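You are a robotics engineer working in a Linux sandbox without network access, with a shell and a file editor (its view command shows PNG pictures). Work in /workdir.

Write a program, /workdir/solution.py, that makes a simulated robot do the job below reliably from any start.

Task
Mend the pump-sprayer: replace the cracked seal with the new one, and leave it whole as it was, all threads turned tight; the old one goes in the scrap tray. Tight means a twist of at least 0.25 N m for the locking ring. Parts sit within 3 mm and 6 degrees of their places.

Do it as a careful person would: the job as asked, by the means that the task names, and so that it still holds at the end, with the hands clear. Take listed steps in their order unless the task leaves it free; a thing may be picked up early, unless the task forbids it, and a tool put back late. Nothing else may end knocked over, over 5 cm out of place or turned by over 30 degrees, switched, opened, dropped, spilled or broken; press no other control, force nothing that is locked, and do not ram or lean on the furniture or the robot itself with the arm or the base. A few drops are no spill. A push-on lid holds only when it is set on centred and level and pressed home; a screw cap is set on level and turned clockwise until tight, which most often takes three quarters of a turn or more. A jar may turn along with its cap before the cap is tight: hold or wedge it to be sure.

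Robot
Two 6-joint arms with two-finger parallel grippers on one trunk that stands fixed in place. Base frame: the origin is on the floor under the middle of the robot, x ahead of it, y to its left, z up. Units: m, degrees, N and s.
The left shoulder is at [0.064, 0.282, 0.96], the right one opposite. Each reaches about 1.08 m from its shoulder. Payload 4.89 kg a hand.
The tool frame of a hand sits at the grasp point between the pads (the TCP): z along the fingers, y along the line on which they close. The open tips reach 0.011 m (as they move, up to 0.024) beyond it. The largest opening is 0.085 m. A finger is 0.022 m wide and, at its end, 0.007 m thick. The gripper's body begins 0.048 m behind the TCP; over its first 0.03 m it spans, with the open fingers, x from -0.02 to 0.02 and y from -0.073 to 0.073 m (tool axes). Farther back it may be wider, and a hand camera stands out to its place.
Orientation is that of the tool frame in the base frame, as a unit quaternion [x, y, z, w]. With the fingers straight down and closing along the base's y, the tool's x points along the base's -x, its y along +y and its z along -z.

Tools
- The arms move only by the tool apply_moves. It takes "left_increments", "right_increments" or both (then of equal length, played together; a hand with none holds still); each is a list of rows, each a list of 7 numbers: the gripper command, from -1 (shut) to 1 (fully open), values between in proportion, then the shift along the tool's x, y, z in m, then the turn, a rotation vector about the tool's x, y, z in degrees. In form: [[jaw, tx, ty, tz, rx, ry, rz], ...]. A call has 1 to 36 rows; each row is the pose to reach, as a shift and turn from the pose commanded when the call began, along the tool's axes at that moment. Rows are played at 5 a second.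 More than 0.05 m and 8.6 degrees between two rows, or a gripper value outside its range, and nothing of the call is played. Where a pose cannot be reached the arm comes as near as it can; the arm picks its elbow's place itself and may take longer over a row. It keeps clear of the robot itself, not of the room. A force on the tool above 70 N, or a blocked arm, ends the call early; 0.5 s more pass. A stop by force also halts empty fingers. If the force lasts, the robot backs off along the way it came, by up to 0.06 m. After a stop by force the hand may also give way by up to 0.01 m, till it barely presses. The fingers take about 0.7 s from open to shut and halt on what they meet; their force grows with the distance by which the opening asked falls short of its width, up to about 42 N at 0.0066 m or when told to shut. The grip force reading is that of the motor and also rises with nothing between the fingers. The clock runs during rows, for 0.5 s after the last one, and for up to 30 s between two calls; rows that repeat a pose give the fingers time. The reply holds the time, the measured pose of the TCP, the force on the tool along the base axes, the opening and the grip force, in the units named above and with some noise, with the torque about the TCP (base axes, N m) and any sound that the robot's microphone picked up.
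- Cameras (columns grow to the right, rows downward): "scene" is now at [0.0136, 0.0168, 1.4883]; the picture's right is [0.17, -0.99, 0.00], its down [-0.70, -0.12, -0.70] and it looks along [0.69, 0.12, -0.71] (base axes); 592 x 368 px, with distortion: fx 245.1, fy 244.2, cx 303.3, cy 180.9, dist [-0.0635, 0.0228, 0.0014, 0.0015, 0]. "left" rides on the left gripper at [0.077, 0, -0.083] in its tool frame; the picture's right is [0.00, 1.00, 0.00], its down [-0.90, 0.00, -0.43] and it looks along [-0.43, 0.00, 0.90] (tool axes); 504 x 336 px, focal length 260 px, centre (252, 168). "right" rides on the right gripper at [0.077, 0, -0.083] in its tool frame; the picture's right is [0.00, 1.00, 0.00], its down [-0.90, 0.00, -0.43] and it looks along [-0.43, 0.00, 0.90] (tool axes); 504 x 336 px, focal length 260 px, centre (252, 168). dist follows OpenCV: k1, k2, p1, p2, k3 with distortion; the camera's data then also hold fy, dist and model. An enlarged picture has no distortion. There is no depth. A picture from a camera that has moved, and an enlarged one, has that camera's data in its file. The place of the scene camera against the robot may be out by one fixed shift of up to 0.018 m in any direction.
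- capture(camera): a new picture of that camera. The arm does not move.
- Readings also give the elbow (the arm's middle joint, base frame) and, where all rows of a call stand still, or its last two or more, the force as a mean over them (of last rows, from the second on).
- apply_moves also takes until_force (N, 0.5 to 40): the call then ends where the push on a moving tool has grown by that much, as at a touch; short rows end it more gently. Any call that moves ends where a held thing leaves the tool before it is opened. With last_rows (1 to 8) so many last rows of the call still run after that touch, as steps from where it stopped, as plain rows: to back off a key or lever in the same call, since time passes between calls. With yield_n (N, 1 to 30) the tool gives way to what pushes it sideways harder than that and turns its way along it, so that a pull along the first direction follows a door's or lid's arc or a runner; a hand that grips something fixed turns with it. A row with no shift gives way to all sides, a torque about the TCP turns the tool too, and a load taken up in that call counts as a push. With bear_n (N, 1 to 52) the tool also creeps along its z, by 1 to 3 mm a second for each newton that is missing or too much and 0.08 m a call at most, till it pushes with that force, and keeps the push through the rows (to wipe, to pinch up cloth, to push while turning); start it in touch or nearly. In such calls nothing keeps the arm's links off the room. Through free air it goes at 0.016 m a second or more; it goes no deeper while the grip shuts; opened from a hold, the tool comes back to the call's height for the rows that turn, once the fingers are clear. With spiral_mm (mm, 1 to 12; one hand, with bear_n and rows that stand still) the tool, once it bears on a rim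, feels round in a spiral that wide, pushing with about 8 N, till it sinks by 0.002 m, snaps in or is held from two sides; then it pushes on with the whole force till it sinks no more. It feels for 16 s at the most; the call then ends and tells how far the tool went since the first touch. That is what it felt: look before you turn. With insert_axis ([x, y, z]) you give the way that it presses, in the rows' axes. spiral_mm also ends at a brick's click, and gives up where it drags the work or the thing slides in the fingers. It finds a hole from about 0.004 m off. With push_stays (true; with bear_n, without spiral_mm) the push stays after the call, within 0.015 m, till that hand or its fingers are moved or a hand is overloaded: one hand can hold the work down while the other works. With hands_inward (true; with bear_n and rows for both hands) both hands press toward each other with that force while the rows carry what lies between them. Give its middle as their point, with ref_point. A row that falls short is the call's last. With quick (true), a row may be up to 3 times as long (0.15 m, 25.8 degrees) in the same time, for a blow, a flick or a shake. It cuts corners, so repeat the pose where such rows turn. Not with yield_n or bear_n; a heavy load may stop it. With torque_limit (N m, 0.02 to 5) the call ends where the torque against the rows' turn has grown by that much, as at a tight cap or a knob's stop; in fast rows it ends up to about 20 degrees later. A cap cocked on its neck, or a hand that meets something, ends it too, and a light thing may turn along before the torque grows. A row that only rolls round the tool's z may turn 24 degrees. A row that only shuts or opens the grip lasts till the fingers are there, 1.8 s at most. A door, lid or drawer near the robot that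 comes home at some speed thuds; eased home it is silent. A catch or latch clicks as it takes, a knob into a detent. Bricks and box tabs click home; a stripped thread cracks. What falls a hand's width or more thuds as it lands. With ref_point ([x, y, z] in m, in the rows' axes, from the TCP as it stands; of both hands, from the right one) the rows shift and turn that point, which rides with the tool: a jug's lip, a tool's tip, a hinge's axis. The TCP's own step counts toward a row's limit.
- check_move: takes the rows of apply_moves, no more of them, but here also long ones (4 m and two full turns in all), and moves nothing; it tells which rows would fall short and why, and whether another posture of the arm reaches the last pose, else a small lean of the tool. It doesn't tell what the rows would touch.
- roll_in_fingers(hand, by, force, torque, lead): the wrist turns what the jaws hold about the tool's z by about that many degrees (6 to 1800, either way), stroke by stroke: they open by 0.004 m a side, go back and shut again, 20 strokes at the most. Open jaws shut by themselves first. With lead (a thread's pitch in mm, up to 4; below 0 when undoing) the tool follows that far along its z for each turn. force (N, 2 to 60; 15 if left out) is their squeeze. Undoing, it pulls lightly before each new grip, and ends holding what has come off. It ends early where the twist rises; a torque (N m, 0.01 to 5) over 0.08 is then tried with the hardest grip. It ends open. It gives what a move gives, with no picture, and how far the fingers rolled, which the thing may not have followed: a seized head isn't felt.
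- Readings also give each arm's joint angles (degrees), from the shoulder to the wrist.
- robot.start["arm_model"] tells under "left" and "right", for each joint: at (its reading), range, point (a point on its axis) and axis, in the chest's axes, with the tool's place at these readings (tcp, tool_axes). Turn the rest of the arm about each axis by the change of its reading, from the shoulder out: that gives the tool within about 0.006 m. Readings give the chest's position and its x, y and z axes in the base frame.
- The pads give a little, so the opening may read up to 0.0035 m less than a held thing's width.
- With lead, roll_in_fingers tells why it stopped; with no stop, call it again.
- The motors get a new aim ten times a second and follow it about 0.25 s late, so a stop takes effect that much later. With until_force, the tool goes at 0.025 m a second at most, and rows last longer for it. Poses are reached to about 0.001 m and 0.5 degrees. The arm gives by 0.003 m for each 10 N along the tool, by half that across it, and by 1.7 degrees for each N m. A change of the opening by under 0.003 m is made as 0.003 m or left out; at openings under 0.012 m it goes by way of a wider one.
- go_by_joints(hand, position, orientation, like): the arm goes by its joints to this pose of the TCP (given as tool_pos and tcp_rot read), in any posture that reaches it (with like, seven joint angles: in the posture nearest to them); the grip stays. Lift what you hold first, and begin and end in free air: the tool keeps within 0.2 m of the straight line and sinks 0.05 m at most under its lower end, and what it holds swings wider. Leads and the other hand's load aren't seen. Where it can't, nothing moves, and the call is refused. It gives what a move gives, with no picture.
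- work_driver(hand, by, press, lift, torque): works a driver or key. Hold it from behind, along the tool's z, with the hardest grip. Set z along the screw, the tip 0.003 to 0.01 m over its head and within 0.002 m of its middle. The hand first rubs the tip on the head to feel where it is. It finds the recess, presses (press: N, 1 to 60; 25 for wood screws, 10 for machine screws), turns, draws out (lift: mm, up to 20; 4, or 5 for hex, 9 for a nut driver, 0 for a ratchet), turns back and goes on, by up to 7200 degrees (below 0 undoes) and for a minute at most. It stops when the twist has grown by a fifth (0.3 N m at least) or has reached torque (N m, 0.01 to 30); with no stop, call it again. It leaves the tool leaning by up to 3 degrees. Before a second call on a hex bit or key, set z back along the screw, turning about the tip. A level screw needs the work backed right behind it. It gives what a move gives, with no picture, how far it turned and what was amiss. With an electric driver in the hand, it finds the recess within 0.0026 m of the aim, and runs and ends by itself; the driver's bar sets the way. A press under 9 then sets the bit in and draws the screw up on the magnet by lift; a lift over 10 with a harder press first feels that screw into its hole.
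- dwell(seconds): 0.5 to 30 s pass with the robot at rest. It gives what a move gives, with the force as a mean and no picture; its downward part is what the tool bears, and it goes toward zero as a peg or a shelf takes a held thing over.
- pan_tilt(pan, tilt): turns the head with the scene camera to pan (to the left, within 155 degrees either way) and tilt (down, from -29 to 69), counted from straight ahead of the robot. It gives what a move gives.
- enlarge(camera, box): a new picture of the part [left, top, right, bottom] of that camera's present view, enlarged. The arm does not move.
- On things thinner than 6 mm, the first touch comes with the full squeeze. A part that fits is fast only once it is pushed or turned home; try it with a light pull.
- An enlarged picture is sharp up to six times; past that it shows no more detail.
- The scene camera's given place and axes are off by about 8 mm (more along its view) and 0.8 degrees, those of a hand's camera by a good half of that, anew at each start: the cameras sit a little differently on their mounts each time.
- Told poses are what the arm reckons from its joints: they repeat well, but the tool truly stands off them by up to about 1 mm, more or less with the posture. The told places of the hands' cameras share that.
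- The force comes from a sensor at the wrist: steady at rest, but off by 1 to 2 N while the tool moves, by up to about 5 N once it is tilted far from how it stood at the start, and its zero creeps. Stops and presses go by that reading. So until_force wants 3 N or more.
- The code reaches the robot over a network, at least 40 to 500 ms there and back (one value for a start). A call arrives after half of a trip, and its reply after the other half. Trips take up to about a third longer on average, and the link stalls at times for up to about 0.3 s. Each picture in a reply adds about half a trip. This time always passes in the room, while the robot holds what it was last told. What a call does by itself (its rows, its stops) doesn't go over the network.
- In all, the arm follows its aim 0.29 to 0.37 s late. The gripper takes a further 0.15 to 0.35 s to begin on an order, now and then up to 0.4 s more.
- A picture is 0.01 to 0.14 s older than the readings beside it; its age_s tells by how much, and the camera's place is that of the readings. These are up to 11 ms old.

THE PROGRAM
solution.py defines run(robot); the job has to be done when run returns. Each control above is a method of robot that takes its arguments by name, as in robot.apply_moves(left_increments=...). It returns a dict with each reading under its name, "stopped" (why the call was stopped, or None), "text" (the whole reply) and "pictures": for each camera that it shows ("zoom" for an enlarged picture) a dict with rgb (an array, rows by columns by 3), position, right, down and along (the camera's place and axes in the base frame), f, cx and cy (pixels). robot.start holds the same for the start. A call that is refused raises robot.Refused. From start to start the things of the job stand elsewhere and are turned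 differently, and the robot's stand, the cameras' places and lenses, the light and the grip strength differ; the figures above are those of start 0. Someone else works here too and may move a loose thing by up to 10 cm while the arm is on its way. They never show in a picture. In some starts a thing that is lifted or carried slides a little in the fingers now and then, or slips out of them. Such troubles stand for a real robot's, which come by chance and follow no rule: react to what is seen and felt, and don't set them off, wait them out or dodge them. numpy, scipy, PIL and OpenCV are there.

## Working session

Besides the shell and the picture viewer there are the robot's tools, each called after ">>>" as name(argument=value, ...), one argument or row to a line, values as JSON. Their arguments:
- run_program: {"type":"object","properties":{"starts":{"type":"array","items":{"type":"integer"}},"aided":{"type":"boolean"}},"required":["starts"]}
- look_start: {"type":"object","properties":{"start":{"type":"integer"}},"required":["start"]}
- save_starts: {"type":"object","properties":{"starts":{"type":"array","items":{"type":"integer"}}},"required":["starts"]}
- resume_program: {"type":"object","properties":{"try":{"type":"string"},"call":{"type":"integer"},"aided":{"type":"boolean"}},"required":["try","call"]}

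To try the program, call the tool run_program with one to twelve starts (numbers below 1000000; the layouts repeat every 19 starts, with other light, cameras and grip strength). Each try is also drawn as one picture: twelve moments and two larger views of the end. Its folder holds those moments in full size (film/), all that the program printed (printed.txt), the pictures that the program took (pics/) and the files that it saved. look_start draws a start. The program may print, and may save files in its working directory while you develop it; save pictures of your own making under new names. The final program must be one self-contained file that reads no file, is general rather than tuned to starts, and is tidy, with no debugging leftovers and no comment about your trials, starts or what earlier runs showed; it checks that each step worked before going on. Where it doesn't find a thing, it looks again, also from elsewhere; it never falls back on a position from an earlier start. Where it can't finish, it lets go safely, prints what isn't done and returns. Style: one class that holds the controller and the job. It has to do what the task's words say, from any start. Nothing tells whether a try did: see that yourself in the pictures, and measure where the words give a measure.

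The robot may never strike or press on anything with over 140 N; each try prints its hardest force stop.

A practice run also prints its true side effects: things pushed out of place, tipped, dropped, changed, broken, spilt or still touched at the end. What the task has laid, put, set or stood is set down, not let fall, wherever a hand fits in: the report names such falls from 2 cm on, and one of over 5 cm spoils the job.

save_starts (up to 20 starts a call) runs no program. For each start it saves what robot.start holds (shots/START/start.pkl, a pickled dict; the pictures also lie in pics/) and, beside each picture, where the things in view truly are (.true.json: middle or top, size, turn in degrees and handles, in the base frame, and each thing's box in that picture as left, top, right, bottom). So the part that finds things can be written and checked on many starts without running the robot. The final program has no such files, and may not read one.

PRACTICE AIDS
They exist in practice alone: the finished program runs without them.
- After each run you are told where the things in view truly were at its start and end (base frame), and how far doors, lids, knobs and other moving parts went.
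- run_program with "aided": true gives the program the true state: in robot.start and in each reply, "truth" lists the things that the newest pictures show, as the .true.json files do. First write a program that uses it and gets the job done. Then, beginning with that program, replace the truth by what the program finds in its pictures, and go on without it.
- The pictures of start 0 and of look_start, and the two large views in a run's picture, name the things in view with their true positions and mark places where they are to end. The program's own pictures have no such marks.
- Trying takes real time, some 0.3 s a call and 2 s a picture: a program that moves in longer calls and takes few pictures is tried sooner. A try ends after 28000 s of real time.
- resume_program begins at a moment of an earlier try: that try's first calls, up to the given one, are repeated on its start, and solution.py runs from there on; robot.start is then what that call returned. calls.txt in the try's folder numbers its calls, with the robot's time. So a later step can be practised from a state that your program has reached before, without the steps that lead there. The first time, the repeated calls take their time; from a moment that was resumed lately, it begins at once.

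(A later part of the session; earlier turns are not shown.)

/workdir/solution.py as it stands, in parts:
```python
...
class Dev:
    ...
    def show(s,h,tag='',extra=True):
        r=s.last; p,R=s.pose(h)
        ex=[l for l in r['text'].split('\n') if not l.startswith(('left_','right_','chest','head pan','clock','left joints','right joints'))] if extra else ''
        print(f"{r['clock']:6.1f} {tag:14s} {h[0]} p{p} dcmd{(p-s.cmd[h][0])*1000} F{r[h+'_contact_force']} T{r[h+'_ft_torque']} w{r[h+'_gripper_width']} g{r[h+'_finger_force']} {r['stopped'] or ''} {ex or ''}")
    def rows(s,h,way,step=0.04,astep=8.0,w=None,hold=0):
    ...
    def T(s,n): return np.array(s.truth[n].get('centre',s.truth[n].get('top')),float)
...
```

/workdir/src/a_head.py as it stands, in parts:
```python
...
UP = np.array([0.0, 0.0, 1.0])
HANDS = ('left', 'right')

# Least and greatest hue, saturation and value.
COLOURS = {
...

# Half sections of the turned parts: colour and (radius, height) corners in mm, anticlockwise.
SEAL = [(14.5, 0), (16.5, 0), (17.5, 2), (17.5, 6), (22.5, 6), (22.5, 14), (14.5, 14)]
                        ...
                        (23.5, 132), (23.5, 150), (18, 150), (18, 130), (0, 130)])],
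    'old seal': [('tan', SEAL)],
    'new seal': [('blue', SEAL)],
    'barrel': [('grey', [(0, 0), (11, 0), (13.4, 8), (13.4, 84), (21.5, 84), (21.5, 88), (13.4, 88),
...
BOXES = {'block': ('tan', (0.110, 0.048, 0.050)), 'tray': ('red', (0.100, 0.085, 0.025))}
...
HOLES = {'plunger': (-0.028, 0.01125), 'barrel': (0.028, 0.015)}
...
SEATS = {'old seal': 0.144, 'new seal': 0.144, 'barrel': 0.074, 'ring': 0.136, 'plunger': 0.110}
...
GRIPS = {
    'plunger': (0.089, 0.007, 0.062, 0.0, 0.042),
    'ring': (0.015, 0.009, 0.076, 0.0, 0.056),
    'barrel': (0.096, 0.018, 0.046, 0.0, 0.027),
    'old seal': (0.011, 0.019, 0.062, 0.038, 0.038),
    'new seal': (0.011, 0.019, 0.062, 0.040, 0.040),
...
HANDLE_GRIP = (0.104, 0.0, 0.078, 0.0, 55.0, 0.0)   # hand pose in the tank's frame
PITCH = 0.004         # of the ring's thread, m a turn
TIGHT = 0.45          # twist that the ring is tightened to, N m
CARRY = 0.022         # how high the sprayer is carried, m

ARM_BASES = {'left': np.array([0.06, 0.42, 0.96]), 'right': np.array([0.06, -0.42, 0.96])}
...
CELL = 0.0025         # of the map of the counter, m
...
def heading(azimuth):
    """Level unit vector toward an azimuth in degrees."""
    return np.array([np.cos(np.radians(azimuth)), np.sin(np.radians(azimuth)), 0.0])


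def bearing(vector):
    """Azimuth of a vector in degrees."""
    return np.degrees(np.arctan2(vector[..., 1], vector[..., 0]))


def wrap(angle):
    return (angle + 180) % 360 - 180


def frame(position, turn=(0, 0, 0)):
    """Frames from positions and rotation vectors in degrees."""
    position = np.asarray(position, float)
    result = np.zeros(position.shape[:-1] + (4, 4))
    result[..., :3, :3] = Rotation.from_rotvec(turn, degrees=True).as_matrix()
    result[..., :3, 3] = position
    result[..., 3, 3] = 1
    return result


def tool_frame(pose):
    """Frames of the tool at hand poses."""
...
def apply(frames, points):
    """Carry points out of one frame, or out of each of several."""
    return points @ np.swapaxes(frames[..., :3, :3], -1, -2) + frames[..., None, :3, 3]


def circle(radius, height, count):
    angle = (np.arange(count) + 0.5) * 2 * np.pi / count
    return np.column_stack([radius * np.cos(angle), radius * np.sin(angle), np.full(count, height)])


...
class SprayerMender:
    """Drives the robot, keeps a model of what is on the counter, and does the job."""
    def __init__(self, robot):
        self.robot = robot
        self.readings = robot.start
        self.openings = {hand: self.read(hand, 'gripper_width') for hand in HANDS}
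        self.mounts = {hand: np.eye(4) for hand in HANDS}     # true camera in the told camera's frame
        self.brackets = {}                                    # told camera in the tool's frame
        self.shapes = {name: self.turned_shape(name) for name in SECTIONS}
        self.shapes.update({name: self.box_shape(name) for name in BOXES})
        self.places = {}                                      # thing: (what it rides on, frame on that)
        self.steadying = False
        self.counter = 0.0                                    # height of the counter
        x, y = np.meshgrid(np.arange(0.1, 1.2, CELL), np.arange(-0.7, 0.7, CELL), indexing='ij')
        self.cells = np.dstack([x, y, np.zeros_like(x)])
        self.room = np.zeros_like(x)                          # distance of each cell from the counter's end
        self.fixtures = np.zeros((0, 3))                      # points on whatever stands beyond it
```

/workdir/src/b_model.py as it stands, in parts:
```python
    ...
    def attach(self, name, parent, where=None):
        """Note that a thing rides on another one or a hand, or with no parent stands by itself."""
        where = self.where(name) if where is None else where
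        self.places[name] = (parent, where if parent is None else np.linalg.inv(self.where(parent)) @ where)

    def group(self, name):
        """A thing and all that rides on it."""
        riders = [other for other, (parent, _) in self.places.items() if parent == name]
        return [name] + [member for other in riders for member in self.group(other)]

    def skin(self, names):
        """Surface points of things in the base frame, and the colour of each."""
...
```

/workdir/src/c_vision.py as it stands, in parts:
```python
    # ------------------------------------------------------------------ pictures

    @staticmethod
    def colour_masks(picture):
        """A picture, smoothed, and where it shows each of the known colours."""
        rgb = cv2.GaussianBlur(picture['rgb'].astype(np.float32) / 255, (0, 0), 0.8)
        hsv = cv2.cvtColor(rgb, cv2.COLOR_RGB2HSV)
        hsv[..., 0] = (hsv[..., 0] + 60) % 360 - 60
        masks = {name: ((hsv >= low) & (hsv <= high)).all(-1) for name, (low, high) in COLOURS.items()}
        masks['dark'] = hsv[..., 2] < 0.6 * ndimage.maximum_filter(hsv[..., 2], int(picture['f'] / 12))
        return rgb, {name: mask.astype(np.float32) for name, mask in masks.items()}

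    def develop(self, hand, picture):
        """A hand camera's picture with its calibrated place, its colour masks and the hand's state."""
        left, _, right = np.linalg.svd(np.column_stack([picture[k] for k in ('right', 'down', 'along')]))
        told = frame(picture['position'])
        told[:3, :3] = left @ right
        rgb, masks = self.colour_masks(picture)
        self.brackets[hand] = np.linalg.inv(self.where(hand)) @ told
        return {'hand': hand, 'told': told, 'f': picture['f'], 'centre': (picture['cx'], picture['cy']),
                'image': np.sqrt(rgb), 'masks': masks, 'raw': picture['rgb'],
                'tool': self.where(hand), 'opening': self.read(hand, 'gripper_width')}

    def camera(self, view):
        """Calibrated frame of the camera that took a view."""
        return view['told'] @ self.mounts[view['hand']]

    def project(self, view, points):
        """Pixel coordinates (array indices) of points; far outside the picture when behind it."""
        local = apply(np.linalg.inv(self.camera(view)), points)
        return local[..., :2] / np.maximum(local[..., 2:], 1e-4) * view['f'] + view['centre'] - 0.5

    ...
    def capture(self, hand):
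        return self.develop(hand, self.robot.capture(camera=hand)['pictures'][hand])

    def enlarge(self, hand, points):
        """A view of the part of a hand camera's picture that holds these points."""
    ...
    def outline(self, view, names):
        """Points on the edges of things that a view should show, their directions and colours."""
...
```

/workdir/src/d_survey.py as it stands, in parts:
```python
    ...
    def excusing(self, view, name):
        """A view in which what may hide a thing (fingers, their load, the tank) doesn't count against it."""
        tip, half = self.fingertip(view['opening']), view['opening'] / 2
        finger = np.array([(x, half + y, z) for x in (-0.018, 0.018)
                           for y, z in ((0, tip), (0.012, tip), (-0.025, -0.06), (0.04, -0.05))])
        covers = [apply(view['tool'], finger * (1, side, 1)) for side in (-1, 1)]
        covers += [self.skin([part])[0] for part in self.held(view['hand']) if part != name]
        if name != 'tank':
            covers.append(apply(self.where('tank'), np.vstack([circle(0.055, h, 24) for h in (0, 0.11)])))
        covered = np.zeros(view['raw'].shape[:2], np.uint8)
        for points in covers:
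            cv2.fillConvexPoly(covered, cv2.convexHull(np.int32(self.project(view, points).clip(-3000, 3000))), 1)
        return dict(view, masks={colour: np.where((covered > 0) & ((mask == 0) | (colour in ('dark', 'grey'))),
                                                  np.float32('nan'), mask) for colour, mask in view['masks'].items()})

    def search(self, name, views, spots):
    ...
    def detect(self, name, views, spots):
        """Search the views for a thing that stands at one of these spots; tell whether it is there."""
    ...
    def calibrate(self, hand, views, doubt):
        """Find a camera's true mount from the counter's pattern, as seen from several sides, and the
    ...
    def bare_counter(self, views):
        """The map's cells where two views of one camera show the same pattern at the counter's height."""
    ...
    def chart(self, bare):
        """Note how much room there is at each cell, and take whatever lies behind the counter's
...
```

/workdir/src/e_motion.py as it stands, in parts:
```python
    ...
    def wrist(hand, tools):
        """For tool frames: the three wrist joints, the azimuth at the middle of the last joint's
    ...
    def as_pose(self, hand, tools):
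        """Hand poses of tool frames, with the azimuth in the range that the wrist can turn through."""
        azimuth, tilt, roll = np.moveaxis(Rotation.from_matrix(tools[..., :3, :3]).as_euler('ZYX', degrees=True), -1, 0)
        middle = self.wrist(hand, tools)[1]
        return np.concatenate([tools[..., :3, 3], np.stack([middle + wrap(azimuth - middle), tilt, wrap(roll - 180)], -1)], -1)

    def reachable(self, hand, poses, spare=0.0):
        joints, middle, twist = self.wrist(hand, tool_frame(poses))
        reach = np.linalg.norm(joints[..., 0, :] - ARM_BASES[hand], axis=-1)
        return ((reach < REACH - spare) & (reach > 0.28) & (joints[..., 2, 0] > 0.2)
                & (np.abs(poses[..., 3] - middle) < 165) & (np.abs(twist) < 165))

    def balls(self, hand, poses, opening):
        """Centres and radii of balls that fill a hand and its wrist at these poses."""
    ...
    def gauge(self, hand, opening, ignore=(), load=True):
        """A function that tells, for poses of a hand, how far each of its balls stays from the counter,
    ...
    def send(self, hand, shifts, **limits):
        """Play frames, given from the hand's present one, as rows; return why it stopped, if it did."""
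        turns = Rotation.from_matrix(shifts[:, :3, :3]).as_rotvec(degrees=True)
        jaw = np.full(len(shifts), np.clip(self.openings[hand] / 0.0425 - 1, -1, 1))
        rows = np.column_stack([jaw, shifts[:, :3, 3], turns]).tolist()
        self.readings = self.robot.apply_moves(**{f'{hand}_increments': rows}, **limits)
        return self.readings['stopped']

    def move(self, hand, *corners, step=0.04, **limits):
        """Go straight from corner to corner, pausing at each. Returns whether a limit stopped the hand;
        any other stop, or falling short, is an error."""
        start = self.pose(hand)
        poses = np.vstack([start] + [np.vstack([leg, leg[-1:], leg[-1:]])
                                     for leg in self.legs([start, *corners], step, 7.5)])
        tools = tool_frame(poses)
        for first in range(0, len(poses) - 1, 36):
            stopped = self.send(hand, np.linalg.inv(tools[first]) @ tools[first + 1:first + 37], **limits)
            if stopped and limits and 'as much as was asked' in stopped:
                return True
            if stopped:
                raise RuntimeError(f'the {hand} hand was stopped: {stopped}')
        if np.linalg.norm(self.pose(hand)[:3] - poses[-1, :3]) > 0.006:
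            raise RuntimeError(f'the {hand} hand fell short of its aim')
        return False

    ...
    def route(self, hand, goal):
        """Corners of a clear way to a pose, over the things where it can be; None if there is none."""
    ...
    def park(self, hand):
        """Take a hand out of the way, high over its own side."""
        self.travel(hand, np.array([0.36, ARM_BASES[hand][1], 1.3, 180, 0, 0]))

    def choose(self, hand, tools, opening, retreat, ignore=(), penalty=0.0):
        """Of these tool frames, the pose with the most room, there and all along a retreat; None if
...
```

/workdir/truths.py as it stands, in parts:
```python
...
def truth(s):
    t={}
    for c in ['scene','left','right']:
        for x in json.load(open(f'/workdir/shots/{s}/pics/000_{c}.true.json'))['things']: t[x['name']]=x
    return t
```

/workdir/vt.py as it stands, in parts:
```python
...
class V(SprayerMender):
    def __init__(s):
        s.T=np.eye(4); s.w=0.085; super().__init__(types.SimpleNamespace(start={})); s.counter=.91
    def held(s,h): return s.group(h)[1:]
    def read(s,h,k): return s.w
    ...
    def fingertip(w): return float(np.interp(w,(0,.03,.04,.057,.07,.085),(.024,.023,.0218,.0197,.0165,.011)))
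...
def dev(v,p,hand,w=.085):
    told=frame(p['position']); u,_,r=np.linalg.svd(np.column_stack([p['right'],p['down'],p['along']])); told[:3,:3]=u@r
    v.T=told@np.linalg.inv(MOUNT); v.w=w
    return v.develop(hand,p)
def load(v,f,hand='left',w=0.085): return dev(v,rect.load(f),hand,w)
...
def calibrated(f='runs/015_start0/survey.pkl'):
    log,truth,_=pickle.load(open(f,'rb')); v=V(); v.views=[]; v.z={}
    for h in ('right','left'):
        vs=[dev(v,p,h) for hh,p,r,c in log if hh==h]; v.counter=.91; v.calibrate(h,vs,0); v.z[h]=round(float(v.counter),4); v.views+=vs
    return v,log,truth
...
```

```bash
cd /workdir && python3 - <<'E'
s=open('src/a_head.py').read()
a=s.index("# Least and greatest hue"); b=s.index("# Half sections")
s=s[:a]+'''# Least and greatest hue, saturation and value, after white balance.
COLOURS = {
    'yellow': ((40, 0.5, 0.12), (70, 1, 9)),
    'green': ((105, 0.35, 0.06), (165, 1, 9)),
    'blue': ((200, 0.48, 0.08), (240, 1, 9)),
    'red': ((-12, 0.45, 0.10), (13, 1, 9)),
    'orange': ((12, 0.65, 0.25), (34, 1, 9)),
    'tan': ((21, 0.31, 0.13), (39, 0.9, 9)),
    'white': ((-60, 0, 0.22), (300, 0.2, 9)),
    'grey': ((-60, 0, 0.07), (300, 0.2, 0.9)),
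}

'''+s[b:]
s=s.replace("""        self.brackets = {}  ""","""        self.gains = {camera: self.white_balance(picture) for camera, picture in robot.start['pictures'].items()}
        self.brackets = {}  """)
s=s.replace("PITCH = 0.004         # of the ring's thread, m a turn\n","PITCH = 0.004         # of the ring's thread, m a turn\nTHREAD = 0.008        # its length, m\n")
open('src/a_head.py','w').write(s)
s=open('src/c_vision.py').read()
s=s.replace("""    @staticmethod
    def colour_masks(picture):
        \"\"\"A picture, smoothed, and where it shows each of the known colours.\"\"\"
        rgb = cv2.GaussianBlur(picture['rgb'].astype(np.float32) / 255, (0, 0), 0.8)
""","""    @staticmethod
    def white_balance(picture):
        \"\"\"Gains that make the palest of a picture's bright parts neutral.\"\"\"
        pixels = cv2.blur(picture['rgb'].astype(np.float32) / 255, (5, 5)).reshape(-1, 3)
        pixels = pixels[pixels.max(1) < 0.95]
        pixels = pixels[pixels.max(1) >= np.percentile(pixels.max(1), 70)]
        paleness = pixels.min(1) / pixels.max(1)
        white = np.median(pixels[paleness >= np.percentile(paleness, 70)], axis=0)
        return white.mean() / white

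    def colour_masks(self, camera, picture):
        \"\"\"A picture, balanced and smoothed, and where it shows each of the known colours.\"\"\"
        rgb = cv2.GaussianBlur(picture['rgb'].astype(np.float32) / 255 * self.gains[camera], (0, 0), 0.8)
""").replace("self.colour_masks(picture)","self.colour_masks(hand, picture)")
open('src/c_vision.py','w').write(s)
s=open('src/d_survey.py').read()
s=s.replace("""        return dict(view, masks={colour: np.where((covered > 0) & ((mask == 0) | (colour in ('dark', 'grey'))),
                                                  np.float32('nan'), mask) for colour, mask in view['masks'].items()})
""","""        masks = {colour: np.where((covered > 0) & ~((mask > 0) & (colour == 'blue')), np.float32('nan'), mask)
                 for colour, mask in view['masks'].items()}
        return dict(view, masks=masks)
""")
open('src/d_survey.py','w').write(s)
s=open('src/e_motion.py').read()
s=s.replace("'as much as was asked' in stopped","'asked' in stopped")
open('src/e_motion.py','w').write(s)
s=open('vt.py').read()
s=s.replace("def __init__(s):","def __init__(s,start=0):").replace("start={})","start=pickle.load(open(f'shots/{start}/start.pkl','rb')))").replace("v=V(); v.views","v=V(f.split('start')[1].split('/')[0]); v.views")
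open('vt.py','w').write(s)
E
python3 t_map.py 2>&1 | grep -v -i "warn\|nanmed\|bare\|survey" | cut -c1-100
cat > src/f_job.py <<'E'
    # ------------------------------------------------------------------ looking

    def spot_knob(self):
        """Rough place of the plunger's knob: a yellow patch over a green one in the scene camera."""
        for pan, tilt in ((None, None), (0, 50), (-35, 45), (35, 45), (0, 25)):
            if pan is not None:
                self.robot.pan_tilt(pan=pan, tilt=tilt)
            masks = self.colour_masks('scene', self.robot.capture(camera='scene')['pictures']['scene'])[1]
            patches = cv2.connectedComponentsWithStats(masks['yellow'].astype(np.uint8))[2][1:]
            sizes = [min(area, masks['green'][y + h:y + h + w, max(x - w // 2, 0):x + w + w // 2].sum())
                     for x, y, w, h, area in patches]
            if max(sizes, default=0) < 25:
                continue
            x, y, w, h, _ = patches[np.argmax(sizes)]
            size = np.array(masks['yellow'].shape[::-1])
            corner = np.clip((x + w / 2, y + h / 2) - size / 12, 0, size * 5 / 6)
            zoom = self.robot.enlarge(camera='scene', box=[int(v) for v in (*corner, *corner + size / 6)])
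            zoom = zoom['pictures']['zoom']
            labels = ndimage.label(self.colour_masks('scene', zoom)[1]['yellow'])[0]
            rows, columns = np.nonzero(labels == np.argmax(np.bincount(labels.ravel(), minlength=2)[1:]) + 1)
            if len(rows) < 200:
                continue
            rays = (zoom['along'] + np.outer(columns - zoom['cx'], zoom['right']) / zoom['f']
                    + np.outer(rows - zoom['cy'], zoom['down']) / zoom['f'])
            rays /= np.linalg.norm(rays, axis=1, keepdims=True)
            distance = GRIPS['plunger'][4] / np.ptp(rays @ heading(bearing(rays.mean(0)) + 90))
            if 0.3 < distance < 1.3:
                return zoom['position'] + rays.mean(0) * distance
        raise RuntimeError('the sprayer is nowhere to be seen')

    def tour(self, hand, target):
        """Take pictures of a place on the counter from one high viewpoint after another."""
        toward = (target - ARM_BASES[hand]) * (1, 1, 0)
        distance, azimuth = min(np.linalg.norm(toward), 0.62), bearing(toward)
        for back, height, turn, tilt in ((0, 0.36, 0, 0), (0, 0.36, -75, 0), (0.08, 0.36, -30, -22),
                                         (0.2, 0.32, 0, 20), (0, 0.36, 75, 0), (0.08, 0.36, 110, -15)):
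            place = ARM_BASES[hand] + heading(azimuth) * max(distance - back, 0.36)
            pose = np.r_[place[:2], self.counter + height, azimuth + 180 + turn, tilt, 0]
            if self.reachable(hand, pose) and self.route(hand, pose):
                self.travel(hand, pose)
                yield self.capture(hand)

    def survey(self):
        """Calibrate the hand cameras, map the counter and find the things on it."""
        for hand in HANDS:
            self.park(hand)
        knob = self.spot_knob()
        self.counter = knob[2] - 0.2
        views = {}
        for hand in reversed(HANDS):
            views[hand] = list(self.tour(hand, knob))
            if not self.calibrate(hand, views[hand], doubt=0.03):
                views[hand] += self.tour(hand, knob * (0.85, 0.85, 1))
                if not self.calibrate(hand, views[hand], doubt=0.03):
                    raise RuntimeError(f'the {hand} camera cannot make out the counter')
            if hand == 'right':
                self.park(hand)
        everything = views['left'] + views['right']
        bare = self.bare_counter(everything)
        self.room = ndimage.distance_transform_edt(ndimage.binary_dilation(bare, iterations=30)) * CELL
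        self.places['tank'] = (None, frame(knob))
        self.places.update({part: ('tank', frame(UP * SEATS[part])) for part in SEATS if part != 'new seal'})
        for name, within in (('tank', 0.1), ('block', 0.55), ('tray', 0.55), ('new seal', 0.55)):
            self.places.setdefault(name, (None, frame(knob - UP)))
            if not self.detect(name, everything, self.spots(CELL, knob, within)):
                self.find(name, knob, within)
        self.chart(bare)
        self.touch_counter()
        for hand in HANDS:
            self.calibrate(hand, views[hand], doubt=0)
        for name in ('tank', 'block', 'tray', 'new seal'):
            self.measure(name, everything)

    def touch_counter(self):
        """Feel for the counter's exact height with the left fingertips."""
        tips = frame(UP * (self.fingertip(0) + 0.01), (180, 0, 0))
        pose = self.free_place('left', tips, 0.0, self.where('block')[:3, 3])[1]
        self.openings['left'] = 0.0
        self.travel('left', pose)
        if not self.move('left', pose - np.r_[UP * 0.018, 0, 0, 0], step=0.002, until_force=5):
            raise RuntimeError('the counter is not where the cameras put it')
        height = self.pose('left')[2] - self.fingertip(0)
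        self.move('left', pose)
        if abs(height - self.counter) < 0.005:
            self.counter = height

    def root(self, name):
        """The thing at the bottom of the stack that a thing belongs to."""
        parent = self.places[name][0]
        return name if parent is None or parent in HANDS else self.root(parent)

    def top_points(self, name):
        """Points of the upper end of a thing and of what rides on it."""
        points = self.skin(self.group(name))[0]
        return points[points[:, 2] > points[:, 2].max() - 0.06]

    def look(self, hand, name):
        """Measure a thing closely from where the hand is; tell whether it is where it was thought to be."""
        root = self.root(name)
        view = self.enlarge(hand, np.vstack([self.top_points(name), self.skin([name])[0][::9]])
                            if root != 'tank' else self.top_points(root))
        if root == name and name not in ('tank', *BOXES):
            return self.measure(name, [view], (0.003, 0.003, 0.002, 3, 3, 0))
        found = self.measure(root, [view], (0.003, 0.003, 0.001, 0.3, 0.3, 0.3 if root == 'tank' else 2))
        if root == name:
            return found
        return self.measure(name, [view], (0.002, 0.002, 0.003, 2, 2, 0))

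    def find(self, name, near=None, within=0.16):
        """Look for a thing that isn't where it was thought to be, from more and more sides."""
        near = self.where(name)[:3, 3] if near is None else near
        for hand in HANDS:
            if hand == 'right' and self.steadying:
                self.let_go()
            views = []
            for view in self.tour(hand, near):
                views.append(view)
                root = self.root(name)
                if root != name and self.detect(root, views, self.spots(CELL, self.where(root)[:3, 3], 0.16)):
                    if self.measure(name, views, (0.004, 0.004, 0.004, 4, 4, 0)):
                        return
                if self.detect(name, views, self.spots(CELL, near, within + 0.05 * (len(views) - 1))):
                    return
            self.park(hand)
        raise RuntimeError(f'the {name} is nowhere to be seen')

    # ------------------------------------------------------------------ taking and setting down

    @staticmethod
    def spun(where, offset):
        """Frames at an offset from a frame, once for every 15 degrees of turn about that frame's axis."""
        return where @ frame(np.zeros((24, 3)), np.outer(np.arange(24) * 15, UP)) @ offset

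    def free_place(self, hand, offset, opening, near):
        """The nearest spot on the counter with room around it, and a pose that puts the tool at an offset from it."""
        others = cKDTree(self.skin([name for name in self.places if name not in self.held(hand)])[0][:, :2])
        spots = self.spots(0.055, every=6)
        gaps = others.query(spots[:, :2])[0]
        cost = np.linalg.norm((spots - near)[:, :2], axis=1) + 6 * np.maximum(0.085 - gaps, 0)
        for index in np.argsort(cost):
            if gaps[index] > 0.05 and self.reachable(hand, np.r_[spots[index, :2], self.counter + 0.2, 180, 0, 0]):
                pose = self.choose(hand, self.spun(frame(spots[index]), offset), opening, UP * 0.15)
                if pose is not None:
                    return frame(spots[index]), pose
        raise RuntimeError('there is no free place on the counter')

    def headroom(self, name, point):
        """How far a thing, with what rides on it, stands up over a point."""
        points = self.skin([other for other in self.group(name)])[0] - point
        return points[np.hypot(*points[:, :2].T) < 0.03, 2].max(initial=0)

    def grasps(self, name, tilts):
        """Tool frames for gripping a part, and how far each leans."""
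        height, depth = GRIPS[name][:2]
        offsets = [tool_frame((0, 0, height, 0, tilt, 0)) @ frame(-UP * depth) for tilt in tilts]
        return np.vstack([self.spun(self.where(name), offset) for offset in offsets]), np.repeat(np.abs(tilts), 24)

    def grasp_pose(self, hand, name, rate=None):
        """The best pose for gripping a part and the rise to hover over it, or None. `rate` adds a cost
        for each of an array of tool frames."""
        tools, lean = self.grasps(name, (0, 10, -10, 18, -18))
        rise = max(0.045, self.headroom(name, tools[0, :3, 3]) + 0.033)
        pose = self.choose(hand, tools, GRIPS[name][2], UP * rise, [name] if name != 'tank' else ['ring'],
                           lean / 6 + (rate(tools) if rate else 0))
        return pose if pose is None else (pose, np.r_[UP * rise, 0, 0, 0])

    def grasp(self, hand, name, rate=None):
        """Hover over a part, measure it, come down round it and grip it."""
        opening, squeeze, width = GRIPS[name][2:]
        for _ in range(5):
            self.openings[hand] = opening
            plan = self.grasp_pose(hand, name, rate)
            if plan is None:
                raise RuntimeError(f'the {hand} hand cannot get at the {name}')
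            self.travel(hand, plan[0] + plan[1])
            if not self.look(hand, name):
                self.find(name)
                continue
            pose, rise = self.grasp_pose(hand, name, rate) or (np.zeros(6), 0)
            if np.abs(pose - plan[0])[:3].max() > 0.015 or np.abs(pose - plan[0])[3:].max() > 8:
                continue
            self.move(hand, pose + rise)
            centre = self.where(name)[:3, 3]
            if (not self.move(hand, pose, step=0.005, until_force=7) and self.look(hand, name)
                    and np.linalg.norm(self.where(name)[:3, 3] - centre) < 0.005):
                if abs(self.grip(hand, squeeze) - width) < 0.004:
                    self.attach(name, hand)
                    return
                self.grip(hand, opening)
            self.move(hand, self.pose(hand) + rise)
        raise RuntimeError(f'the {name} could not be gripped')

    def release(self, hand, name, site):
        """Open the fingers and rise clear of a part that now rests on a site."""
        self.attach(name, site)
        self.grip(hand, GRIPS[name][2])
        pose = self.pose(hand)
        self.move(hand, pose + np.r_[UP * max(0.045, self.headroom(name, pose[:3]) + 0.033), 0, 0, 0], step=0.02)

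    def take(self, name):
        """Lift a part clear of what it stands in; returns the hand that holds it."""
        site = self.places[name][0]
        if site == 'tank':
            self.steady()
        hand = 'left'
        if self.grasp_pose(hand, name) is None and site != 'tank':
            self.let_go()
            self.park(hand)
            hand = 'right'
        if (name, site) == ('ring', 'tank'):
            self.unscrew()
        else:
            self.grasp(hand, name)
        rise = max(0.03, (self.headroom(site, self.where(name)[:3, 3]) if site else 0) + 0.012)
        if self.move(hand, self.pose(hand) + np.r_[UP * rise, 0, 0, 0], step=0.005, until_force=15):
            self.release(hand, name, site)
            raise RuntimeError(f'the {name} sticks')
        if not self.measure(name, [self.enlarge(hand, self.skin([name])[0])]):
            self.drop(hand, site)
            raise RuntimeError(f'the {name} did not come along')
        return hand

    def drop(self, hand, site=None):
        """Note that a hand no longer holds its load."""
        for name in [name for name, (parent, _) in self.places.items() if parent == hand]:
            self.attach(name, site)

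    def seat(self, name, site):
        """Frame of a part that sits in its place on a site."""
        offset = {'tank': UP * SEATS[name], 'tray': UP * 0.004}.get(site)
        return self.where(site) @ frame((HOLES[name][0], 0, 0.005) if site == 'block' else offset)

    def set_down(self, hand, name, site):
        """Carry a part over its place, measure both, and lower it till it rests there."""
        opening, plan = GRIPS[name][2], None
        slack = {'ring': THREAD + 0.01, 'new seal': 0.004}.get(name, 0.003) if site == 'tank' else 0.004
        for _ in range(8):
            in_hand = np.linalg.inv(self.places[name][1])
            if site is None:
                seat, pose = self.free_place(hand, in_hand, opening, self.where('tank')[:3, 3])
                rise = 0.03
            else:
                seat = self.seat(name, site)
                rise = max(0.03, self.headroom(site, seat[:3, 3]) + 0.012)
                pose = self.choose(hand, self.spun(seat, in_hand), opening, UP * rise,
                                   ['tank'] if name.endswith('seal') and site == 'tank' else [])
            if pose is None:
                raise RuntimeError(f'the {hand} hand has no room to set the {name} down')
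            hover = pose + np.r_[UP * rise, 0, 0, 0]
            if plan is None or np.abs(pose - plan)[:3].max() > 0.004 or np.abs(pose - plan)[3:].max() > 3:
                self.travel(hand, hover)
                points = np.vstack([self.skin([name])[0], apply(seat, circle(0.03, rise - 0.012, 8))])
                view, plan = self.enlarge(hand, points), pose
                if not self.measure(name, [view]):
                    self.drop(hand)
                    raise RuntimeError(f'the {name} is no longer in the hand')
                if site and not self.measure(site, [view], (0.003, 0.003, 0.001, 0.3, 0.3, 0.3 if site == 'tank' else 2)):
                    self.find(site)
                    plan = None
                continue
            self.move(hand, hover)
            self.move(hand, pose - np.r_[UP * 0.005, 0, 0, 0], step=0.004, until_force=6)
            if self.where(name)[2, 3] - seat[2, 3] < slack:
                self.release(hand, name, site)
                return
            self.move(hand, hover, step=0.01)
            plan = None
        raise RuntimeError(f'the {name} does not go into its place')

    def misfit(self, name, site):
        """How far a part is from its place on a site: sideways and upward in m, and its lean in degrees."""
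        offset = np.linalg.inv(self.seat(name, site)) @ self.where(name)
        return np.hypot(*offset[:2, 3]), offset[2, 3], np.degrees(np.arccos(min(offset[2, 2], 1)))

    def sits(self, hand, name, site):
        """Look at a part that has been set down and tell whether it sits as it should."""
        if not self.look(hand, name):
            return False
        if site is None:
            return True
        aside, above, lean = self.misfit(name, site)
        if site == 'tank':
            return aside < 0.003 and abs(above) < 0.0025 and lean < 5
        return aside < 0.03 and above < 0.012

    def transfer(self, name, site):
        """Bring a part to its place on a site, or with no site to a free spot, and check it there."""
        for _ in range(6):
            try:
                hand = self.places[name][0]
                hand = hand if hand in HANDS else self.take(name)
                if name == 'old seal':
                    self.let_go()
                self.set_down(hand, name, site)
                if (name, site) == ('new seal', 'tank'):
                    self.press_seal(hand)
                if (name, site) == ('ring', 'tank'):
                    self.screw_on()
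                if self.sits(hand, name, site):
                    if hand == 'right':
                        self.park(hand)
                    return
                trouble = f'the {name} does not sit right'
            except RuntimeError as error:
                trouble = str(error)
            print(f'Trying again: {trouble}.')
        raise RuntimeError(trouble)

    def press_seal(self, hand):
        """Push the new seal home with the fingertips on its rim."""
        self.look(hand, 'new seal')
        self.grip(hand, 0.03)
        pose = np.r_[self.seat('new seal', 'tank')[:3, 3] + UP * (0.014 + self.fingertip(0.03)), self.pose(hand)[3], 0, 0]
        self.move(hand, pose + np.r_[UP * 0.012, 0, 0, 0])
        self.move(hand, pose - np.r_[UP * 0.012, 0, 0, 0], step=0.002, until_force=15)
        self.move(hand, pose + np.r_[UP * 0.04, 0, 0, 0], step=0.02)
        self.grip(hand, GRIPS['new seal'][2])

    # ------------------------------------------------------------------ the tank and its ring

    def handle_poses(self):
        """The right hand's pose on the tank's handle, and the one from which it goes there."""
        tool = self.where('tank') @ tool_frame(HANDLE_GRIP)
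        return self.as_pose('right', np.array([tool, tool @ frame(-UP * 0.07)]))

    def steady(self):
        """Hold the tank by its handle with the right hand."""
        for _ in range(4):
            if self.steadying:
                return
            self.openings['right'] = 0.06
            before = self.handle_poses()[1]
            self.travel('right', before)
            if not self.measure('tank', [self.capture('right')]):
                self.find('tank')
                continue
            grip, ready = self.handle_poses()
            if np.linalg.norm((ready - before)[:3]) > 0.02:
                continue
            self.move('right', ready)
            if not self.move('right', grip, step=0.005, until_force=7):
                self.steadying = 0.012 < self.grip('right', 0.0) < 0.024
            if not self.steadying:
                self.grip('right', 0.06)
                self.move('right', ready, step=0.02)
        if not self.steadying:
            raise RuntimeError("the tank's handle could not be gripped")

    def let_go(self):
        """Take the right hand off the tank's handle and out of the way."""
        if self.steadying:
            self.steadying = False
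            self.grip('right', 0.06)
            self.move('right', self.as_pose('right', self.where('right') @ frame(-UP * 0.07)), step=0.02)
            self.park('right')

    def screw(self, degrees, step, **limits):
        """Roll the left hand along the ring's thread, anticlockwise from above for positive degrees.
        Returns whether the twist stopped it."""
        calls = int(abs(degrees) / step / 33) + 1
        angles = np.linspace(0, -degrees / calls, int(abs(degrees) / calls / step) + 2)[1:]
        angles = np.r_[angles, angles[-1], angles[-1]]
        for _ in range(calls):
            stopped = self.send('left', frame(np.outer(angles / 360 * PITCH, UP), np.outer(angles, UP)), **limits)
            if stopped and 'asked' not in stopped:
                raise RuntimeError(f'the left hand was stopped: {stopped}')
            if stopped:
                return True
        return False

    def grasp_ring(self, twist):
        """Grip the ring on the tank upright, with the wrist wound up to about this angle."""
        def rate(tools):
            poses = self.as_pose('left', tools)
            wound = poses[:, 3] - self.wrist('left', tools)[1]
            upright = -tools[:, :3, 2] @ self.where('ring')[:3, 2] > 0.999
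            return np.where(upright, np.abs(wound - twist), np.inf)
        self.grasp('left', 'ring', rate)

    def unscrew(self):
        """Turn the ring to the end of its thread; it is left in the left hand."""
        remaining = (THREAD - self.misfit('ring', 'tank')[1]) / PITCH * 360 + 70
        strokes = int(np.ceil(max(remaining, 1) / 275))
        for stroke in range(strokes):
            if stroke:
                self.release('left', 'ring', 'tank')
            self.grasp_ring(-135)
            if self.screw(max(remaining, 1) / strokes, 6, torque_limit=2):
                self.release('left', 'ring', 'tank')
                raise RuntimeError('the ring does not turn')

    def screw_on(self):
        """Turn the ring down its thread, stroke by stroke, till the twist shows that it is tight."""
        self.steady()
        for _ in range(6):
            self.grasp_ring(135)
            end, zero, twist = self.pose('left')[3] - 260, self.read('left', 'ft_torque')[2], 0
            while twist < TIGHT and self.pose('left')[3] > end + 3:
                if self.screw(end - self.pose('left')[3], 3, torque_limit=0.15):
                    for step in range(20):
                        self.screw(-1.5, 2)
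                        twist = self.read('left', 'ft_torque')[2] - zero
                        if twist >= TIGHT or (step > 6 and twist < 0.1):
                            break
            self.release('left', 'ring', 'tank')
            if twist >= TIGHT:
                self.let_go()
                return
        raise RuntimeError('the ring does not tighten')

    def suits(self, where):
        """Whether both hands can do their work on the tank when it stands at this frame."""
        before, self.places['tank'] = self.places['tank'], (None, where)
        holds = self.handle_poses()
        top = self.as_pose('left', where @ tool_frame((0, 0, 0.16, 0, 0, 0)))
        sweep = np.array([np.r_[top[:3], azimuth, 0, 0] for azimuth in
                          self.wrist('left', tool_frame(top))[1] + np.linspace(-150, 150, 13)])
        fine = (self.reachable('right', holds, 0.02).all()
                and self.reachable('left', sweep + np.r_[UP * 0.135, 0, 0, 0], 0.012).all())
        if fine:
            centres, radii = self.balls('right', holds, 0.06)
            aside = cKDTree(self.skin(['block'])[0][:, :2]).query(centres[..., :2])[0] - radii
            others = cKDTree(np.vstack([self.skin(['tray', 'new seal'])[0], self.fixtures]))
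            swept, sizes = self.balls('left', sweep, 0.076)
            fine = (aside.min() > 0.09 and (others.query(centres)[0] - radii).min() > 0.015
                    and (others.query(swept)[0] - sizes).min() > 0.015)
        self.places['tank'] = before
        return fine

    def stands(self, near, yaw, within, gap):
        """Frames where the tank would stand on the counter, `gap` clear of the other things, sorted by
        how little they differ from a place and a yaw."""
        spots = np.vstack([near, self.spots(0.07, near, within, every=6)])
        trials = np.array([(*spot, turn) for spot in spots for turn in range(-165, 181, 15)])
        cost = np.linalg.norm(trials[:, :3] - near, axis=1) + np.abs(trials[:, 3]) / 1200
        frames = frame(trials[:, :3], np.outer(trials[:, 3] + yaw, UP))
        others = cKDTree(self.skin([name for name in self.places if name not in self.group('tank')])[0][:, :2])
        gaps = others.query(apply(frames, np.array([(0, 0, 0), (0.105, 0, 0), (-0.105, 0, 0)]))[..., :2])[0]
        clear = (gaps - (0.055, 0.012, 0.012)).min(1) > gap
        return frames[clear][np.argsort(cost[clear])]

    def carry_cost(self, hand, goal):
        """A function that rates grips on the tank by how well they serve to carry it to a frame."""
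        def rate(tools):
            start = self.as_pose(hand, tools)
            end = self.as_pose(hand, goal @ np.linalg.inv(self.where('tank')) @ tools)
            ends = np.stack([end, end + np.r_[UP * 0.07, 0, 0, 0]])
            gaps = self.gauge(hand, GRIPS['tank'][2], self.group('tank'), load=False)(end)
            fine = self.reachable(hand, ends, 0.004).all(0) & (gaps.min(1) > 0.01) & (np.abs(end - start)[:, 3] < 181)
            return np.where(fine, 0, np.inf)
        return rate

    def carrier(self, goal):
        """The hand that can carry the tank straight to a frame, if there is one."""
        start = self.where('tank')
        body = apply(np.linalg.inv(start), self.skin(['tank'])[0][::7])
        shares = np.linspace(0, 1, 20)[:, None]
        way = frame(start[:3, 3] + shares * (goal - start)[:3, 3] + UP * CARRY,
                    (bearing(start[:3, 0]) + shares * wrap(bearing(goal[:3, 0]) - bearing(start[:3, 0]))) * UP)
        others = np.vstack([self.skin([name for name in BOXES])[0], self.fixtures])
        if cKDTree(others).query(apply(way, body), distance_upper_bound=0.01)[0].min() < 0.01:
            return None
        return next((hand for hand in reversed(HANDS)
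                     if self.grasp_pose(hand, 'tank', self.carry_cost(hand, goal))), None)

    def shift_tank(self, goals):
        """Carry the tank by its ring, just over the counter, to the first of these frames that a hand
        can bring it to."""
        hand, goal = next(((hand, goal) for goal in goals if (hand := self.carrier(goal))), (None, None))
        if hand is None:
            raise RuntimeError('there is no place to carry the sprayer to')
        self.park(HANDS[1 - HANDS.index(hand)])
        self.grasp(hand, 'tank', self.carry_cost(hand, goal))
        end, lift = self.as_pose(hand, goal @ np.linalg.inv(self.places['tank'][1])), np.r_[UP * CARRY, 0, 0, 0]
        try:
            self.move(hand, self.pose(hand) + lift, step=0.005)
            self.move(hand, end + lift, step=0.015)
        finally:
            self.move(hand, self.pose(hand) - lift * 1.3, step=0.003, until_force=6)
            self.release(hand, 'tank', None)
        if not self.measure('tank', [self.capture(hand)]):
            self.find('tank')

    def bring_tank(self, content, goals):
        """Move the tank, to the frames that `goals` yields, till `content` is with where it stands."""
        for _ in range(4):
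            if content():
                return
            try:
                self.shift_tank(goals())
            except RuntimeError as trouble:
                print(f'Trying again: {trouble}.')
                self.find('tank')
        if not content():
            raise RuntimeError('the sprayer could not be moved')

    def make_room(self):
        """Have the tank stand where both hands can work on it and the other things are free."""
        def stands(within, gap):
            where = self.where('tank')
            return self.stands(np.r_[where[:2, 3], self.counter], bearing(where[:3, 0]), within, gap)

        def content():
            return any(abs(wrap(bearing(where[:3, 0]) - bearing(self.where('tank')[:3, 0]))) < 1
                       and self.suits(where) for where in stands(0, 0.04)[:1])

        def roomy(where):
            return all(self.suits(where @ frame(shift, UP * turn)) for shift, turn in
                       (((0, 0, 0), 0), ((0.006, 0.006, 0), 4), ((-0.006, -0.006, 0), -4)))
        self.bring_tank(content, lambda: filter(roomy, stands(0.35, 0.055)))

    def put_back(self, home):
        """Stand the tank where it was found, or as near to that as there is room."""
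        def content():
            offset = np.linalg.inv(home) @ self.where('tank')
            return np.hypot(*offset[:2, 3]) < 0.025 and abs(bearing(offset[:3, 0])) < 17
        self.bring_tank(content, lambda: self.stands(home[:3, 3], bearing(home[:3, 0]), 0.1, 0.004))

    # ------------------------------------------------------------------ the job

    def mend(self):
        """Do the job; if that fails, let go safely and say what is left."""
        steps = [('plunger', 'block'), ('ring', None), ('barrel', 'block'), ('old seal', 'tray'),
                 ('new seal', 'tank'), ('barrel', 'tank'), ('ring', 'tank'), ('plunger', 'tank')]
        try:
            self.survey()
            found = self.where('tank')
            home = frame((*found[:2, 3], self.counter), UP * bearing(found[:3, 0]))
            self.make_room()
            while steps:
                self.transfer(*steps[0])
                steps.pop(0)
            self.put_back(home)
            print('The sprayer has its new seal and is whole again; the old seal is in the tray.')
        except (RuntimeError, self.robot.Refused) as trouble:
            undone = [f'{name} to the {site or "counter"}' for name, site in steps] or ['sprayer back to its place']
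            print(f'Stopped: {trouble}. Not done: {", ".join(undone)}.')
        self.withdraw()

    def withdraw(self):
        """Set down whatever is held and take both hands away."""
        for hand in HANDS:
            try:
                for name in self.held(hand)[:1]:
                    self.set_down(hand, name, None)
                if hand == 'right':
                    self.let_go()
                self.park(hand)
            except (RuntimeError, self.robot.Refused) as trouble:
                print(f'The {hand} hand could not be taken away: {trouble}.')


def run(robot):
    SprayerMender(robot).mend()
E
cat > dev.py <<'E'

# ---------------------------------------------------------------- development wrapper
import time, traceback, pickle, functools
np.set_printoptions(precision=1, suppress=True, linewidth=220)
TN={'tank':'pump sprayer tank','block':'parts block','tray':'scrap tray','new seal':'new seal','old seal':'cracked seal','barrel':'pump barrel','ring':'locking ring','plunger':'pump plunger'}
LEN={'new seal':.014,'old seal':.014,'barrel':.104,'ring':.03,'plunger':.098,'block':.05,'tray':.025,'tank':.15}
class Tap:
    def __init__(s,r): s.r=r; s.start=r.start; s.Refused=r.Refused; s.n=0; s.truth={}; s.clock=0
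    def __getattr__(s,k):
        def call(**kw):
            s.n+=1; rep=getattr(s.r,k)(**kw); s.clock=rep.get('clock',s.clock)
            for x in rep.get('truth') or []: s.truth[x['name']]=dict(x,n=s.n)
            ex=[l for l in rep['text'].split('\n') if l and not l.startswith(('left_','right_','chest','head pan','clock','left joints','right joints'))] if k=='apply_moves' else []
            ex=[l for l in ex if 'as was asked' not in l and 'amount asked' not in l]
            if ex: LOG('   !!',k,ex)
            return rep
        return call
_log=open('log.txt','w'); _depth=[0]; _tap=[None]
def LOG(*a): print('%4d %6.1f'%(_tap[0].n,_tap[0].clock),' '*_depth[0],*a,file=_log,flush=True)
class Dev(SprayerMender):
    k=0
    def fit(s,*a,**k):
        e=super().fit(*a,**k); s._e=e; return e
    def coloured_share(s,*a):
        s._c=super().coloured_share(*a); return s._c
    def measure(s,name,views,*a,**k):
        s._c=-1; T0=s.where(name); shot=len(views)==1; before=dict(s.places)
        ok=super().measure(name,views,*a,**k); T=s.where(name); c=T[:3,3]+T[:3,2]*LEN[name]/2
        if name=='tank': c=c+T[:3,0]*.0035
        t=s.robot.truth.get(TN[name]); err=''
        if t and t['n']>=s.robot.n-1: err='err %s truetilt %s'%((c-t['centre'])*1000,t['tilt'])+(' yawerr %.1f'%wrap(bearing(T[:3,0])-t['yaw']) if name=='tank' else '')
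        par=s.places[name][0]
        LOG('measure %s on %s: %s e%.2f c%.2f at %s lean %.1f moved %s'%(name,par,'ok' if ok else 'FAIL',s._e,s._c,T[:3,3]*1000,np.degrees(np.arccos(min(1,T[2,2]))),(T-T0)[:3,3]*1000),err,('rel %s'%(s.places[name][1][:3,3]*1000) if par else ''))
        vw=views[-1]; im=vw['raw'][:,:,::-1].copy()
        for u in s.project(vw,s.outline(vw,s.group(name))[0]): cv2.circle(im,(int(round(u[0]*4)),int(round(u[1]*4))),3,(255,0,255) if ok else (0,0,255),-1,cv2.LINE_AA,2)
        cv2.imwrite('m%03d_%s%s.jpg'%(s.robot.n,name.replace(' ',''),'' if ok else '_FAIL'),im)
        return ok
    def move(s,hand,*c,**k):
        r=super().move(hand,*c,**k)
        if 'until_force' in k: LOG('guarded',hand,'stop' if r else 'free','short',(s.pose(hand)-c[-1])[:3]*1000,'z %.1f'%(s.pose(hand)[2]*1000),'F',s.read(hand,'contact_force'))
        return r
    def grip(s,hand,w):
        r=super().grip(hand,w); LOG('grip',hand,w,'->',r,'N',s.read(hand,'finger_force'),'F',s.read(hand,'contact_force')); return r
    def screw(s,d,st,**k):
        r=super().screw(d,st,**k); LOG('screw %.1f'%d,r,'az %.1f z %.1f'%(s.pose('left')[3],s.pose('left')[2]*1000),'T',s.read('left','ft_torque').tolist(),'F',s.read('left','contact_force')); return r
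    def travel(s,hand,goal):
        LOG('travel',hand,goal*(1000,1000,1000,1,1,1)); return super().travel(hand,goal)
    def dump(s,tag):
        pickle.dump({k:v for k,v in s.__dict__.items() if k not in('robot','shapes','cells','readings')},open('state_%03d_%s.pkl'%(s.robot.n,tag),'wb'))
def _wrap(n):
    f=getattr(Dev,n)
    def g(s,*a,**k):
        LOG('>',n,*[x for x in a if isinstance(x,(str,type(None)))]); _depth[0]+=1; t=time.process_time()
        if n in('transfer','put_back','make_room'): s.room=s.room.astype('f2'); s.dump(n); s.room=s.room.astype('f8')
        try:
            r=f(s,*a,**k)
            if n in('spot_knob',): LOG('=',r*1000)
            if n in('calibrate','touch_counter'): LOG('=',r,'counter %.1f'%(s.counter*1000),{h:s.mounts[h][:3,3]*1000 for h in HANDS})
            return r
        except Exception as e: LOG('RAISE',n,repr(e)); raise
        finally: _depth[0]-=1
    setattr(Dev,n,g)
for _n in 'survey spot_knob calibrate touch_counter find detect grasp release take set_down transfer press_seal steady let_go unscrew screw_on shift_tank make_room put_back withdraw'.split(): _wrap(_n)
def run(robot):
    _tap[0]=Tap(robot); d=Dev(_tap[0])
    try: MAIN(d)
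    except Exception: LOG(traceback.format_exc()); print(traceback.format_exc()[-600:])
    LOG('END cpu %.0f'%time.process_time())
def MAIN(d): d.mend()
E
cat > mk.sh <<'E'
#!/bin/bash
# mk.sh [dev [extra.py]] : build solution.py
cd /workdir; cat src/[a-z]_*.py > final.py
if [ "$1" = dev ]; then cat final.py dev.py $2 > solution.py; else cp final.py solution.py; fi
python3 -c "import ast;ast.parse(open('solution.py').read())"; wc -l final.py
E
chmod +x mk.sh; ./mk.sh dev
```

```text
  tank      5390 fit [-0.19 -1.06] z 0.9105 yaw -28 (-29) edges 1.00 colour 0.83 4.5 s
  block     5390 fit [-0.8  -1.16] z 0.9099 yaw 45 (-45) edges 1.00 colour 0.94 3.2 s
  tray      5390 fit [-1.42 -0.71] z 0.9093 yaw -44 (-44) edges 1.00 colour 0.86 2.4 s
  new seal  5390 fit [ 0.14 -0.74] z 0.9095 yaw 60 (127) edges 1.00 colour 0.86 1.4 s
  tank      6172 fit [-1.6  -0.41] z 0.9107 yaw -99 (-99) edges 1.00 colour 0.84 4.5 s
  block     6172 fit [ 0.82 -0.67] z 0.9096 yaw -0 (-90) edges 1.00 colour 0.97 3.4 s
  tray      6172 fit [-0.69 -0.75] z 0.9093 yaw -106 (-106) edges 1.00 colour 0.93 2.7 s
  new seal  6172 fit [-1.18 -1.22] z 0.9100 yaw -26 (112) edges 1.00 colour 0.96 1.4 s
  tank      5724 fit [ 0.66 -0.77] z 0.9108 yaw -10 (-10) edges 1.00 colour 0.82 4.7 s
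  block     5724 fit [ 0.42 -0.01] z 0.9097 yaw 45 (-45) edges 1.00 colour 0.86 3.0 s
  tray      5724 fit [ 0.21 -0.61] z 0.9100 yaw 118 (-62) edges 1.00 colour 0.91 2.6 s
  new seal  5724 fit [-0.   -0.91] z 0.9109 yaw 86 (149) edges 1.00 colour 0.65 1.4 s
  tank      5764 fit [0.5  0.31] z 0.9104 yaw 15 (14) edges 1.00 colour 0.84 4.6 s
  block     5764 fit [1.2  1.22] z 0.9093 yaw 45 (-45) edges 1.00 colour 0.96 3.2 s
  tray      5764 fit [1.   0.84] z 0.9093 yaw -28 (-28) edges 1.00 colour 0.94 2.8 s
  new seal  5764 fit [ 1.15 -0.93] z 0.9104 yaw 108 (150) edges 1.00 colour 0.78 1.2 s
  tank      5867 fit [-4.5  -0.86] z 0.9130 yaw -6 (-6) edges 1.00 colour 0.82 4.4 s
  block     5867 fit [-1.64 -0.68] z 0.9095 yaw 45 (-45) edges 1.00 colour 0.90 3.0 s
  tray      5867 fit [-1.11  0.01] z 0.9095 yaw 132 (-48) edges 1.00 colour 0.92 2.6 s
  new seal  5867 fit [-0.17  0.31] z 0.9104 yaw -68 (132) edges 1.00 colour 0.76 1.4 s
  tank      5718 fit [0.07 0.43] z 0.9106 yaw -43 (-43) edges 1.00 colour 0.83 4.7 s
  block     5718 fit [1.81 0.71] z 0.9107 yaw 45 (-45) edges 1.00 colour 0.94 3.1 s
  tray      5718 fit [0.08 0.32] z 0.9100 yaw -44 (-44) edges 1.00 colour 0.93 2.6 s
  new seal  5718 fit [-0.93  0.72] z 0.9101 yaw 38 (157) edges 1.00 colour 0.92 1.5 s
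  tank      5762 fit [-0.52  1.3 ] z 0.9109 yaw -60 (-60) edges 1.00 colour 0.87 4.5 s
  block     5762 fit [-0.1   0.79] z 0.9096 yaw 45 (-45) edges 1.00 colour 0.91 3.1 s
  tray      5762 fit [-0.79  0.98] z 0.9097 yaw 113 (-67) edges 1.00 colour 0.94 2.5 s
  new seal  5762 fit [-0.25  0.76] z 0.9095 yaw -61 (116) edges 1.00 colour 0.94 1.6 s
1305 final.py
```

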